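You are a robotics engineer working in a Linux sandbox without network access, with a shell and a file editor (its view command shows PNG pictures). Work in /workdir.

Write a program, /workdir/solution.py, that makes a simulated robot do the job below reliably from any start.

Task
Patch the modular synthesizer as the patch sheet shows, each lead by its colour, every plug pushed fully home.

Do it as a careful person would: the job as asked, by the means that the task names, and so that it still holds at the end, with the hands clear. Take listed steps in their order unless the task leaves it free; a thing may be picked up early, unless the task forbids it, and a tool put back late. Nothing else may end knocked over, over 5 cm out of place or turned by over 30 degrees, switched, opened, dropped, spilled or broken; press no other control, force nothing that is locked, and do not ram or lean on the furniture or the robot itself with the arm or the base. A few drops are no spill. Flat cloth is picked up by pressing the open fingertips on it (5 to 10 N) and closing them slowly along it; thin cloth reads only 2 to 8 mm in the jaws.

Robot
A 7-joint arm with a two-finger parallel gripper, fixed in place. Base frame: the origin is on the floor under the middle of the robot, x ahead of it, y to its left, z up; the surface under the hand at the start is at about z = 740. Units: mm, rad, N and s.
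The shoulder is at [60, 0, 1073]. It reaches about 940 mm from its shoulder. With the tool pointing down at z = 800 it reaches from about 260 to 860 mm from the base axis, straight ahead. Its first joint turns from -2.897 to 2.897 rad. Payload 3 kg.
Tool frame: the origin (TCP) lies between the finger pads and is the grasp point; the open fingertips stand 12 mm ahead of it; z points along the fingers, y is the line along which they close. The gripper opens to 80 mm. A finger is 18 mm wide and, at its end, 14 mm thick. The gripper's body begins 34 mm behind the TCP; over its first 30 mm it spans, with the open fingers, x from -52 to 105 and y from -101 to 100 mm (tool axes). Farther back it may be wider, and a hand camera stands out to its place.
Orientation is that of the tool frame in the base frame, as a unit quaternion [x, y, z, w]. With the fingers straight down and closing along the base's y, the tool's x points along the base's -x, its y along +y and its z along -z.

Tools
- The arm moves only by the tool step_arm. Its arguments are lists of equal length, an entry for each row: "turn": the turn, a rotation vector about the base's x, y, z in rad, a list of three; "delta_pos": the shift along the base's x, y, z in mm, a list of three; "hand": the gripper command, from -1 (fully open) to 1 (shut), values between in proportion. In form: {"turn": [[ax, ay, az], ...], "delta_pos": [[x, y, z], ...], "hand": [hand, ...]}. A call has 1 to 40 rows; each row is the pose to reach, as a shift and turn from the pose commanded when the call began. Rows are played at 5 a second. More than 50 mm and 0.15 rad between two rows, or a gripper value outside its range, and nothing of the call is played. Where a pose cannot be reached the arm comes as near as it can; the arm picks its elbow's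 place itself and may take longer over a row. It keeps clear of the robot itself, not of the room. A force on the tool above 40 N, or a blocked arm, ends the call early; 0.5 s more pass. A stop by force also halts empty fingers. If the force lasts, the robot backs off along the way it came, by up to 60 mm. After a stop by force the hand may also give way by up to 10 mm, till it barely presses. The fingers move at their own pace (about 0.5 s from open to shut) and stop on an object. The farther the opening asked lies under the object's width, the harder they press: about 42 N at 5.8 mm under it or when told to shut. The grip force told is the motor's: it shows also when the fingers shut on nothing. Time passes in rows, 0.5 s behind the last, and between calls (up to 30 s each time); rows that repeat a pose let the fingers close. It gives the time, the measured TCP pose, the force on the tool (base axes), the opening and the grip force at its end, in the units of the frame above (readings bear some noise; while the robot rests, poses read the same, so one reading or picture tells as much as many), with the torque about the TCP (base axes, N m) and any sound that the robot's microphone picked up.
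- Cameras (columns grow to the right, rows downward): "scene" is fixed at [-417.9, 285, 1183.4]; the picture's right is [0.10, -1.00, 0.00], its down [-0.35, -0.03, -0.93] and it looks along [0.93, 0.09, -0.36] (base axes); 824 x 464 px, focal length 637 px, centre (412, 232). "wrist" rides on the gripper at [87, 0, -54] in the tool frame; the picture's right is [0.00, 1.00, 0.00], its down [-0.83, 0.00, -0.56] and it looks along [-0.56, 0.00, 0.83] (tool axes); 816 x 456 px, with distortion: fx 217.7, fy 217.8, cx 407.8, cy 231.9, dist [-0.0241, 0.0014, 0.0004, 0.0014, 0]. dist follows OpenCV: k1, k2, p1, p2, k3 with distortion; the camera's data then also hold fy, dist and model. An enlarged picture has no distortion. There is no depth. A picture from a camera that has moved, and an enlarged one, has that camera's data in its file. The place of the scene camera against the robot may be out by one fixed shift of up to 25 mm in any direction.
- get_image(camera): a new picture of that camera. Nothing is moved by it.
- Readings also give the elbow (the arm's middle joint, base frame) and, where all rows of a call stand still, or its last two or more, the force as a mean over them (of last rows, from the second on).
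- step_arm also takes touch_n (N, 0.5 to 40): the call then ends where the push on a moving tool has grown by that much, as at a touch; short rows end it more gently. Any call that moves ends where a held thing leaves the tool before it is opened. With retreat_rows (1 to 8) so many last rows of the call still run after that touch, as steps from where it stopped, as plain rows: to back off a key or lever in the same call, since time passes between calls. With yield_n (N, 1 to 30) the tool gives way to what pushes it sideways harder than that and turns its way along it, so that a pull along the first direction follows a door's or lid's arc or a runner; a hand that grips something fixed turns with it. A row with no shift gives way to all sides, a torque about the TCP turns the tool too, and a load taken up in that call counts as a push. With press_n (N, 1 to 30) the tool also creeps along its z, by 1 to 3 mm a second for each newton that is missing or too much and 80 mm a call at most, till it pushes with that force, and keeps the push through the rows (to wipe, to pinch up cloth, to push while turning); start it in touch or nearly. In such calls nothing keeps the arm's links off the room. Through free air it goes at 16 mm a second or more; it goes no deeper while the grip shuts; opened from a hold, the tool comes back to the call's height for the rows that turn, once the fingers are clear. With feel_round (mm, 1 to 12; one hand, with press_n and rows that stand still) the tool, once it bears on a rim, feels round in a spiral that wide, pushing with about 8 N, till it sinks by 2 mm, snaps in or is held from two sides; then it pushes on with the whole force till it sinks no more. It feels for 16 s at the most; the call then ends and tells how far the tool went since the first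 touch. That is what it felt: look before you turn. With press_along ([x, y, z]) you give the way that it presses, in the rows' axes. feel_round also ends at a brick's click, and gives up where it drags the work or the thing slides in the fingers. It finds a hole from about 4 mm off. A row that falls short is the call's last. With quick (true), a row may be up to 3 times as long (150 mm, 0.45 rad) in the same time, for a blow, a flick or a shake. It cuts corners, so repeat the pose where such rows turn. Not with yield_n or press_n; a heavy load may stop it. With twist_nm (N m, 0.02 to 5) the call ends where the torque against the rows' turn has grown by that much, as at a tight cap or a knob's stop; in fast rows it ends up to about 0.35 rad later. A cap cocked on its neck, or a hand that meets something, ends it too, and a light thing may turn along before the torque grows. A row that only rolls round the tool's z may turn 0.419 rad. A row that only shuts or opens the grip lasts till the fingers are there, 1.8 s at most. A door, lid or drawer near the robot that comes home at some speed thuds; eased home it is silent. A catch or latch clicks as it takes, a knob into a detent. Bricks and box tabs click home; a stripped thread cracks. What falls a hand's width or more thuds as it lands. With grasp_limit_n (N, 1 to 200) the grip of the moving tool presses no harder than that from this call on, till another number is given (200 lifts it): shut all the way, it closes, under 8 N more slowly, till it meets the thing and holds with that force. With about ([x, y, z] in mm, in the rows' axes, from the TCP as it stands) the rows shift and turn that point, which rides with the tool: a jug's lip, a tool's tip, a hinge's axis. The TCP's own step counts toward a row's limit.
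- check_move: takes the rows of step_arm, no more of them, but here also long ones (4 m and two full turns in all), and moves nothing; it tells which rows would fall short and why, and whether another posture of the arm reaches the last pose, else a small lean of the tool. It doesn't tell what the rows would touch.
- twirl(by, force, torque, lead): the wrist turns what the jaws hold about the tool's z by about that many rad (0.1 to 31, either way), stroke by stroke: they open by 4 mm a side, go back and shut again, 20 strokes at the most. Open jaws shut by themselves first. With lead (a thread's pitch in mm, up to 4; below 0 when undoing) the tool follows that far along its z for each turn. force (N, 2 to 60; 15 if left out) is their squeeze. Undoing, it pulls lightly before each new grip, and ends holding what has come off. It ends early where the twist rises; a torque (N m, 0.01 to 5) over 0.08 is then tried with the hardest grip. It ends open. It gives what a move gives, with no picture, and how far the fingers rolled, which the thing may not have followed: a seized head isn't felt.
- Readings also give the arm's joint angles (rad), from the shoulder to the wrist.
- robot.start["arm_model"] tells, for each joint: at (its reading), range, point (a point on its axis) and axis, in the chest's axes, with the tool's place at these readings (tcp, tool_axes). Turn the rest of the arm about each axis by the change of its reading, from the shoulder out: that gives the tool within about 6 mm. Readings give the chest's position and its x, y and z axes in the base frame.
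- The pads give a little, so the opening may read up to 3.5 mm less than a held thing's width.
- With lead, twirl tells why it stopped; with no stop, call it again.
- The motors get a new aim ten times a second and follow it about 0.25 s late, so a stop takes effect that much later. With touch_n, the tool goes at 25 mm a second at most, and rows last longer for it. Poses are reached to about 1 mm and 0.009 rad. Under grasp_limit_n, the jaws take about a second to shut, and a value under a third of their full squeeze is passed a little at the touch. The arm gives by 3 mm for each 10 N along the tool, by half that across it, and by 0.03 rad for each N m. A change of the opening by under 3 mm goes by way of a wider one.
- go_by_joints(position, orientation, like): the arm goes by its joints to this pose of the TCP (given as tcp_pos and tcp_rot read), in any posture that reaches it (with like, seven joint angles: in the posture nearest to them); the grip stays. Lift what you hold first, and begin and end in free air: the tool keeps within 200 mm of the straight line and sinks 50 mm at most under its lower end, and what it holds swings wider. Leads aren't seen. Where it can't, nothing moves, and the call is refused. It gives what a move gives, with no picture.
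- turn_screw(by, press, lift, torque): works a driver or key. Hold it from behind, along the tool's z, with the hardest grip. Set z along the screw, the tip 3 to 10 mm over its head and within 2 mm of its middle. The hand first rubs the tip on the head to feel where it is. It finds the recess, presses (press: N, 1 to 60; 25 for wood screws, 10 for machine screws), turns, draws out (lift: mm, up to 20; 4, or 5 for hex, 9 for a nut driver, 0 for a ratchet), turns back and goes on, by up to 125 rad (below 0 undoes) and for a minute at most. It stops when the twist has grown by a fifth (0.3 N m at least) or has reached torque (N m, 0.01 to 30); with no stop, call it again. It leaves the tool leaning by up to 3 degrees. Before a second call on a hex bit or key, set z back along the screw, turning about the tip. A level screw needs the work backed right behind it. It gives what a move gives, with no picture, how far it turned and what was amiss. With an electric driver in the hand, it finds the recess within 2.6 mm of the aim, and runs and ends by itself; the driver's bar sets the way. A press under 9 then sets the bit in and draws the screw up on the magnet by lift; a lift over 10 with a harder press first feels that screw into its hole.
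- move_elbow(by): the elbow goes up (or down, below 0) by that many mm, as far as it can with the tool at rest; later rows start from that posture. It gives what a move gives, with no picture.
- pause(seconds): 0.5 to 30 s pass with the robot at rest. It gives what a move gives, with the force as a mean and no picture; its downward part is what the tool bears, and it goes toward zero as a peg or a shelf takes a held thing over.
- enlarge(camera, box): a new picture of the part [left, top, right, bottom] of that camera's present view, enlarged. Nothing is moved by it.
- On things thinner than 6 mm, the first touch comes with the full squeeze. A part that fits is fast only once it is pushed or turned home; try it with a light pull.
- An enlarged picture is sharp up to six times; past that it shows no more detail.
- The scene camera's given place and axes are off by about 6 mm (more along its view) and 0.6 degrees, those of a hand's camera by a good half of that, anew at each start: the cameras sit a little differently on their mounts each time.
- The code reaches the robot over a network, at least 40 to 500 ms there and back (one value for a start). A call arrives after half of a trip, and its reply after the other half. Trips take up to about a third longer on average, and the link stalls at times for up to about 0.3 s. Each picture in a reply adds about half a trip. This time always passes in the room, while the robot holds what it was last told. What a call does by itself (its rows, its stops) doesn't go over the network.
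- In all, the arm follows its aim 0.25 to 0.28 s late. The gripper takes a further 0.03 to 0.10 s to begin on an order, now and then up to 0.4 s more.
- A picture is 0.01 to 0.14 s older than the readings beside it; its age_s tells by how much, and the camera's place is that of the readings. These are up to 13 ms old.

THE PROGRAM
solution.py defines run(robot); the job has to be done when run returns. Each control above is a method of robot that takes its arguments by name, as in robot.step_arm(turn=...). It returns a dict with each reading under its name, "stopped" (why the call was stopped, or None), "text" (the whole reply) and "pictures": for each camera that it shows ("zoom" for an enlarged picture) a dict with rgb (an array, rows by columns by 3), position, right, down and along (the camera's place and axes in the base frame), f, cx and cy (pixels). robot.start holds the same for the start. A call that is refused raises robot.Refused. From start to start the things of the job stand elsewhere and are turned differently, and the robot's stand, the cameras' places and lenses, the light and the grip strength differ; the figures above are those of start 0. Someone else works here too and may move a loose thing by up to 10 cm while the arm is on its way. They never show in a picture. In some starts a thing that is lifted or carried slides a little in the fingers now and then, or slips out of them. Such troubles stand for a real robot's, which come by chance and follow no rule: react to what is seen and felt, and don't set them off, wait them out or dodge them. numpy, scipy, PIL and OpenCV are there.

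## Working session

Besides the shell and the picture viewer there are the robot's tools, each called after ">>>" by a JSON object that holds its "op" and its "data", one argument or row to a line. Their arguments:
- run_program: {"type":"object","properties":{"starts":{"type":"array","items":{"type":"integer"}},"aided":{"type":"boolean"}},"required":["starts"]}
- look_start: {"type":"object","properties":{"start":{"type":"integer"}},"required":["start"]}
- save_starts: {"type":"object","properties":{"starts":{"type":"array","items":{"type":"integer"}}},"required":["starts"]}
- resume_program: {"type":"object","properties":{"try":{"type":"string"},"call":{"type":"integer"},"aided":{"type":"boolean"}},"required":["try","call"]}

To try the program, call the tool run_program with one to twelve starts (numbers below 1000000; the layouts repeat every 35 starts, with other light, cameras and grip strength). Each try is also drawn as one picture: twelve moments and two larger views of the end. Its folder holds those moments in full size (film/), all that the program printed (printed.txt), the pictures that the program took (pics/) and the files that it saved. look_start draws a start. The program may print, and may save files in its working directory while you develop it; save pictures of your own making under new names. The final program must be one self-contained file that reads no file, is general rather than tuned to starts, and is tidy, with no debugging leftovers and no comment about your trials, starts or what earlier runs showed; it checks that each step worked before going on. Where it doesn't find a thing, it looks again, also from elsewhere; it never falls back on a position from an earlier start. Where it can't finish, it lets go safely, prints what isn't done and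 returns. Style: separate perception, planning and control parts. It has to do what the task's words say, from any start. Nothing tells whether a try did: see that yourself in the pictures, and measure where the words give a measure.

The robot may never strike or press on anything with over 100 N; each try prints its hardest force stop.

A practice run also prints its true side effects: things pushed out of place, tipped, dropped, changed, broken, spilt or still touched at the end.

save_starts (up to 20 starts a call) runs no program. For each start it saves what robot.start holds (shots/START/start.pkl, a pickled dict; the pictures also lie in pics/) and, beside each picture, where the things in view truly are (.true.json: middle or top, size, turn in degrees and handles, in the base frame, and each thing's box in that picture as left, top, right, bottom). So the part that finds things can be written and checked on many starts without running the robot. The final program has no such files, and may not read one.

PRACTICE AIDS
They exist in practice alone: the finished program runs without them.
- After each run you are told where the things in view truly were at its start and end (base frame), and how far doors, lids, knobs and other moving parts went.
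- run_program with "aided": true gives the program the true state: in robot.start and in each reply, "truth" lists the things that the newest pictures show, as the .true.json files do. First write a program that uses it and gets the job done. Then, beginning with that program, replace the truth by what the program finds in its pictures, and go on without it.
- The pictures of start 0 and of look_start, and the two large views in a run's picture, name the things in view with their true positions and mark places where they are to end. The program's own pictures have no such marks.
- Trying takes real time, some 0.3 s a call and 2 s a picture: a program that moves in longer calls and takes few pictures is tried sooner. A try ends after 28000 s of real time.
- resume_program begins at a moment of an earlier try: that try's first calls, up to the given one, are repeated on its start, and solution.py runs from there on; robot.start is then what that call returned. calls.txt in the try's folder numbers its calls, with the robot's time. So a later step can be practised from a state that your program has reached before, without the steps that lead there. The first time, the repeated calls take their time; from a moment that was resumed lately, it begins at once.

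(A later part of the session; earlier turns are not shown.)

>>> {"op": "run_program", "data": {
  "starts": [1,28,30,33],
  "aided": true
}}

```text
start 1: the program ran to its end; ended at 1060 s after 544 calls; force stops 1, the hardest at 40 N; side effects: none; picture: runs/016_start1/film.png
truly, at the start (base frame, mm): blue patch lead middle [330.0, 573.0, 742.0]; blue patch plug middle [237.0, 510.0, 745.0], turned -44.0 degrees; blue patch plug middle [269.0, 478.0, 745.0], turned -44.0 degrees; red patch lead middle [264.0, 419.0, 742.0]; red patch plug middle [163.0, 368.0, 745.0], turned -51.0 degrees; red patch plug middle [192.0, 332.0, 745.0], turned -51.0 degrees; green patch lead middle [348.0, 142.0, 742.0]; green patch plug middle [202.0, 270.0, 745.0], turned -134.0 degrees; green patch plug middle [494.0, 15.0, 745.0], turned -134.0 degrees; orange patch lead middle [677.0, 148.0, 742.0]; orange patch plug middle [624.0, 48.0, 745.0], turned -40.0 degrees; purple patch lead middle [790.0, 20.0, 742.0]; purple patch plug middle [677.0, 14.0, 745.0], turned -75.0 degrees; purple patch plug middle [689.0, -30.0, 745.0], turned -75.0 degrees; address label middle [143.0, 564.0, 815.0], turned -45.0 degrees; label feeder middle [161.0, 583.0, 777.0], turned -45.0 degrees
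truly, at the end (base frame, mm): blue patch lead middle [311.0, 319.0, 822.0]; blue patch plug middle [389.0, 307.0, 804.0], turned -48.0 degrees; blue patch plug middle [345.0, 357.0, 803.0], turned 157.0 degrees; red patch lead middle [391.0, 329.0, 828.0]; red patch plug middle [432.0, 258.0, 803.0], turned 1.0 degrees; red patch plug middle [347.0, 271.0, 803.0], turned 45.0 degrees; green patch lead middle [370.0, 228.0, 818.0]; green patch plug middle [347.0, 313.0, 803.0], turned -104.0 degrees; green patch plug middle [475.0, 208.0, 803.0], turned 72.0 degrees; orange patch lead middle [434.0, 157.0, 817.0]; orange patch plug middle [390.0, 221.0, 803.0], turned 119.0 degrees; orange patch plug middle [519.0, 158.0, 803.0], turned 90.0 degrees; purple patch lead middle [467.0, 106.0, 824.0]; purple patch plug middle [433.0, 171.0, 803.0], turned 156.0 degrees; purple patch plug middle [520.0, 114.0, 803.0], turned -150.0 degrees; modular synthesizer middle [434.0, 237.0, 768.0], turned -49.0 degrees
                                                                                                                                                                                                                                                                                                                                                                                                                                                                                                                                                                                                                                                                                                                                                                                                                                                                                                                                                                                                                                                                                                                                                                                                                                                                                                                                                                                                                              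                                                                                                                                                                                                                                                                                                                                                                                                                                                                                                                                                                                                                                                                                                                                                                                                                                                                                                                                                                                                                                                                                                                                                  
RESULT 10 t 1060.1

start 28: the program ran to its end; ended at 3284 s after 1809 calls; force stops 0; side effects: orange patch b on the floor; picture: runs/016_start28/film.png
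truly, at the start (base frame, mm): blue patch lead middle [171.0, 451.0, 742.0]; blue patch plug middle [106.0, 355.0, 745.0], turned -14.0 degrees; blue patch plug middle [151.0, 344.0, 745.0], turned -14.0 degrees; red patch lead middle [376.0, 465.0, 742.0]; red patch plug middle [264.0, 452.0, 745.0], turned -71.0 degrees; red patch plug middle [279.0, 408.0, 745.0], turned -71.0 degrees; green patch lead middle [395.0, 74.0, 742.0]; green patch plug middle [251.0, 204.0, 745.0], turned -135.0 degrees; green patch plug middle [538.0, -57.0, 745.0], turned -135.0 degrees; orange patch lead middle [695.0, 138.0, 742.0]; orange patch plug middle [653.0, 50.0, 745.0], turned -44.0 degrees; purple patch lead middle [808.0, 89.0, 742.0]; purple patch plug middle [703.0, 45.0, 745.0], turned -56.0 degrees; purple patch plug middle [729.0, 7.0, 745.0], turned -56.0 degrees; address label middle [143.0, 564.0, 815.0], turned -45.0 degrees; modular synthesizer middle [443.0, 223.0, 768.0], turned -53.0 degrees
truly, at the end (base frame, mm): blue patch lead middle [426.0, 366.0, 827.0]; blue patch plug middle [402.0, 296.0, 803.0], turned -98.0 degrees; blue patch plug middle [362.0, 348.0, 803.0], turned -29.0 degrees; red patch lead middle [344.0, 312.0, 792.0]; red patch plug middle [431.0, 267.0, 803.0], turned -75.0 degrees; red patch plug middle [310.0, 355.0, 747.0], turned 139.0 degrees; green patch lead middle [401.0, 262.0, 820.0]; green patch plug middle [482.0, 191.0, 803.0], turned -49.0 degrees; green patch plug middle [360.0, 304.0, 805.0], turned -54.0 degrees; orange patch lead middle [277.0, 38.0, 23.0]; orange patch plug middle [240.0, 68.0, 51.0], turned 99.0 degrees; orange patch plug middle [261.0, 90.0, 6.0], turned -23.0 degrees; purple patch lead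 middle [462.0, 89.0, 816.0]; purple patch plug middle [438.0, 157.0, 803.0], turned 143.0 degrees; purple patch plug middle [521.0, 95.0, 803.0], turned -160.0 degrees; modular synthesizer middle [443.0, 223.0, 768.0], turned -52.0 degrees
truly, parts that move: brown carton right top flap turns from 90 (shut) to 0 (open) degrees: -0 at the start, -0 to -0 on the way, -0 at the end
                                                                                                                                                                                                                                                                                                                                                                                                                                                                                                                                                                                                                                                                                                                                                                                                                                                                                                                                                                                                                                                                                                                                                                                                                                                                                                                                                                                                                                                                                                                                                                                                                                                                                                                                                                                                                                                                                                                                                                                                                                                                                             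                                                                                                                                                                                                                                                                                                                                                                                                                                                                                    
RESULT 7 t 3283.8

start 30: the program ran to its end; ended at 1222 s after 722 calls; force stops 0; side effects: none; picture: runs/016_start30/film.png
truly, at the start (base frame, mm): blue patch lead middle [400.0, 594.0, 742.0]; blue patch plug middle [316.0, 528.0, 745.0], turned -40.0 degrees; blue patch plug middle [350.0, 498.0, 745.0], turned -40.0 degrees; red patch lead middle [410.0, 408.0, 742.0]; red patch plug middle [298.0, 388.0, 745.0], turned -68.0 degrees; red patch plug middle [315.0, 345.0, 745.0], turned -68.0 degrees; green patch lead middle [369.0, 158.0, 742.0]; green patch plug middle [246.0, 308.0, 745.0], turned -143.0 degrees; green patch plug middle [493.0, 9.0, 745.0], turned -144.0 degrees; orange patch plug middle [611.0, 1.0, 745.0], turned -30.0 degrees; orange patch plug middle [650.0, -23.0, 745.0], turned -30.0 degrees; purple patch lead middle [752.0, -51.0, 742.0]; purple patch plug middle [649.0, -97.0, 745.0], turned -54.0 degrees; purple patch plug middle [676.0, -134.0, 745.0], turned -54.0 degrees; address label middle [214.0, 564.0, 815.0], turned -45.0 degrees; label feeder middle [232.0, 583.0, 777.0], turned -45.0 degrees
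truly, at the end (base frame, mm): blue patch lead middle [391.0, 304.0, 809.0]; blue patch plug middle [409.0, 243.0, 803.0], turned 34.0 degrees; blue patch plug middle [350.0, 272.0, 803.0], turned 25.0 degrees; red patch lead middle [418.0, 226.0, 824.0]; red patch plug middle [384.0, 193.0, 803.0], turned 14.0 degrees; red patch plug middle [468.0, 213.0, 803.0], turned 2.0 degrees; green patch lead middle [403.0, 178.0, 856.0]; green patch plug middle [368.0, 232.0, 803.0], turned -85.0 degrees; green patch plug middle [527.0, 183.0, 803.0], turned 75.0 degrees; orange patch lead middle [532.0, 108.0, 814.0]; orange patch plug middle [586.0, 154.0, 803.0], turned -109.0 degrees; orange patch plug middle [443.0, 163.0, 803.0], turned -57.0 degrees; purple patch lead middle [581.0, 68.0, 842.0]; purple patch plug middle [604.0, 113.0, 803.0], turned -109.0 degrees; purple patch plug middle [502.0, 133.0, 803.0], turned -75.0 degrees; modular synthesizer middle [478.0, 195.0, 768.0], turned -27.0 degrees
                                                                                                                                                                                                                                                                                                                                                                                                                                                                                                                                                                                                                                                                                                                                                                                                                                                                                                                                                                                                                                                                                                                                                                                                                                                                                                                                                                                                                                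                                                                                                                                                                                                                                                                                                                                                                                                                                                                                                                                                                                                                                                                                                                                                                                                                                                                                                                                                                                                                                                                                                                                                
RESULT 10 t 1221.7

start 33: the program ran to its end; ended at 2923 s after 1847 calls; force stops 0; side effects: green patch a on the floor; green patch b on the floor; picture: runs/016_start33/film.png
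truly, at the start (base frame, mm): blue patch lead middle [364.0, 487.0, 742.0]; blue patch plug middle [266.0, 430.0, 745.0], turned -48.0 degrees; blue patch plug middle [296.0, 396.0, 745.0], turned -48.0 degrees; red patch lead middle [521.0, 472.0, 742.0]; red patch plug middle [408.0, 459.0, 745.0], turned -72.0 degrees; red patch plug middle [423.0, 416.0, 745.0], turned -72.0 degrees; green patch lead middle [471.0, 180.0, 742.0]; green patch plug middle [327.0, 311.0, 745.0], turned -136.0 degrees; green patch plug middle [614.0, 49.0, 745.0], turned -136.0 degrees; orange patch lead middle [871.0, 193.0, 761.0]; orange patch plug middle [824.0, 135.0, 745.0], turned -25.0 degrees; orange patch plug middle [865.0, 111.0, 745.0], turned -29.0 degrees; purple patch lead middle [809.0, 130.0, 744.0]; purple patch plug middle [733.0, 47.0, 745.0], turned -31.0 degrees; purple patch plug middle [772.0, 23.0, 745.0], turned -31.0 degrees; address label middle [320.0, 600.0, 815.0], turned -45.0 degrees
truly, at the end (base frame, mm): blue patch lead middle [469.0, 358.0, 804.0]; blue patch plug middle [543.0, 328.0, 804.0], turned 5.0 degrees; blue patch plug middle [485.0, 360.0, 803.0], turned 67.0 degrees; red patch lead middle [561.0, 331.0, 839.0]; red patch plug middle [515.0, 279.0, 803.0], turned 15.0 degrees; red patch plug middle [600.0, 296.0, 803.0], turned 142.0 degrees; green patch lead middle [363.0, 182.0, 9.0]; orange patch lead middle [613.0, 214.0, 825.0]; orange patch plug middle [715.0, 231.0, 804.0], turned -122.0 degrees; orange patch plug middle [573.0, 247.0, 803.0], turned 156.0 degrees; purple patch lead middle [695.0, 245.0, 854.0]; purple patch plug middle [631.0, 214.0, 803.0], turned 144.0 degrees; purple patch plug middle [731.0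, 190.0, 803.0], turned -146.0 degrees; modular synthesizer middle [609.0, 277.0, 768.0], turned -29.0 degrees; patch sheet middle [803.0, 466.0, 873.0], turned -44.0 degrees
                                                                                                                                                                                                                                                                                                                                                                                                                                                                                                                                                                                                                                                                                                                                                                                                                                                                                                                                                                                                                                                                                                                                                                                                                                                                                                                                                                                                                                                                                                                                                                                                                                                                                                                                                                                                                                                                                                                                                                                                                                                                                                                                                                                                                                                                                                                 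                                                                                                                                                                                                                                                                
RESULT 8 t 2922.8
```

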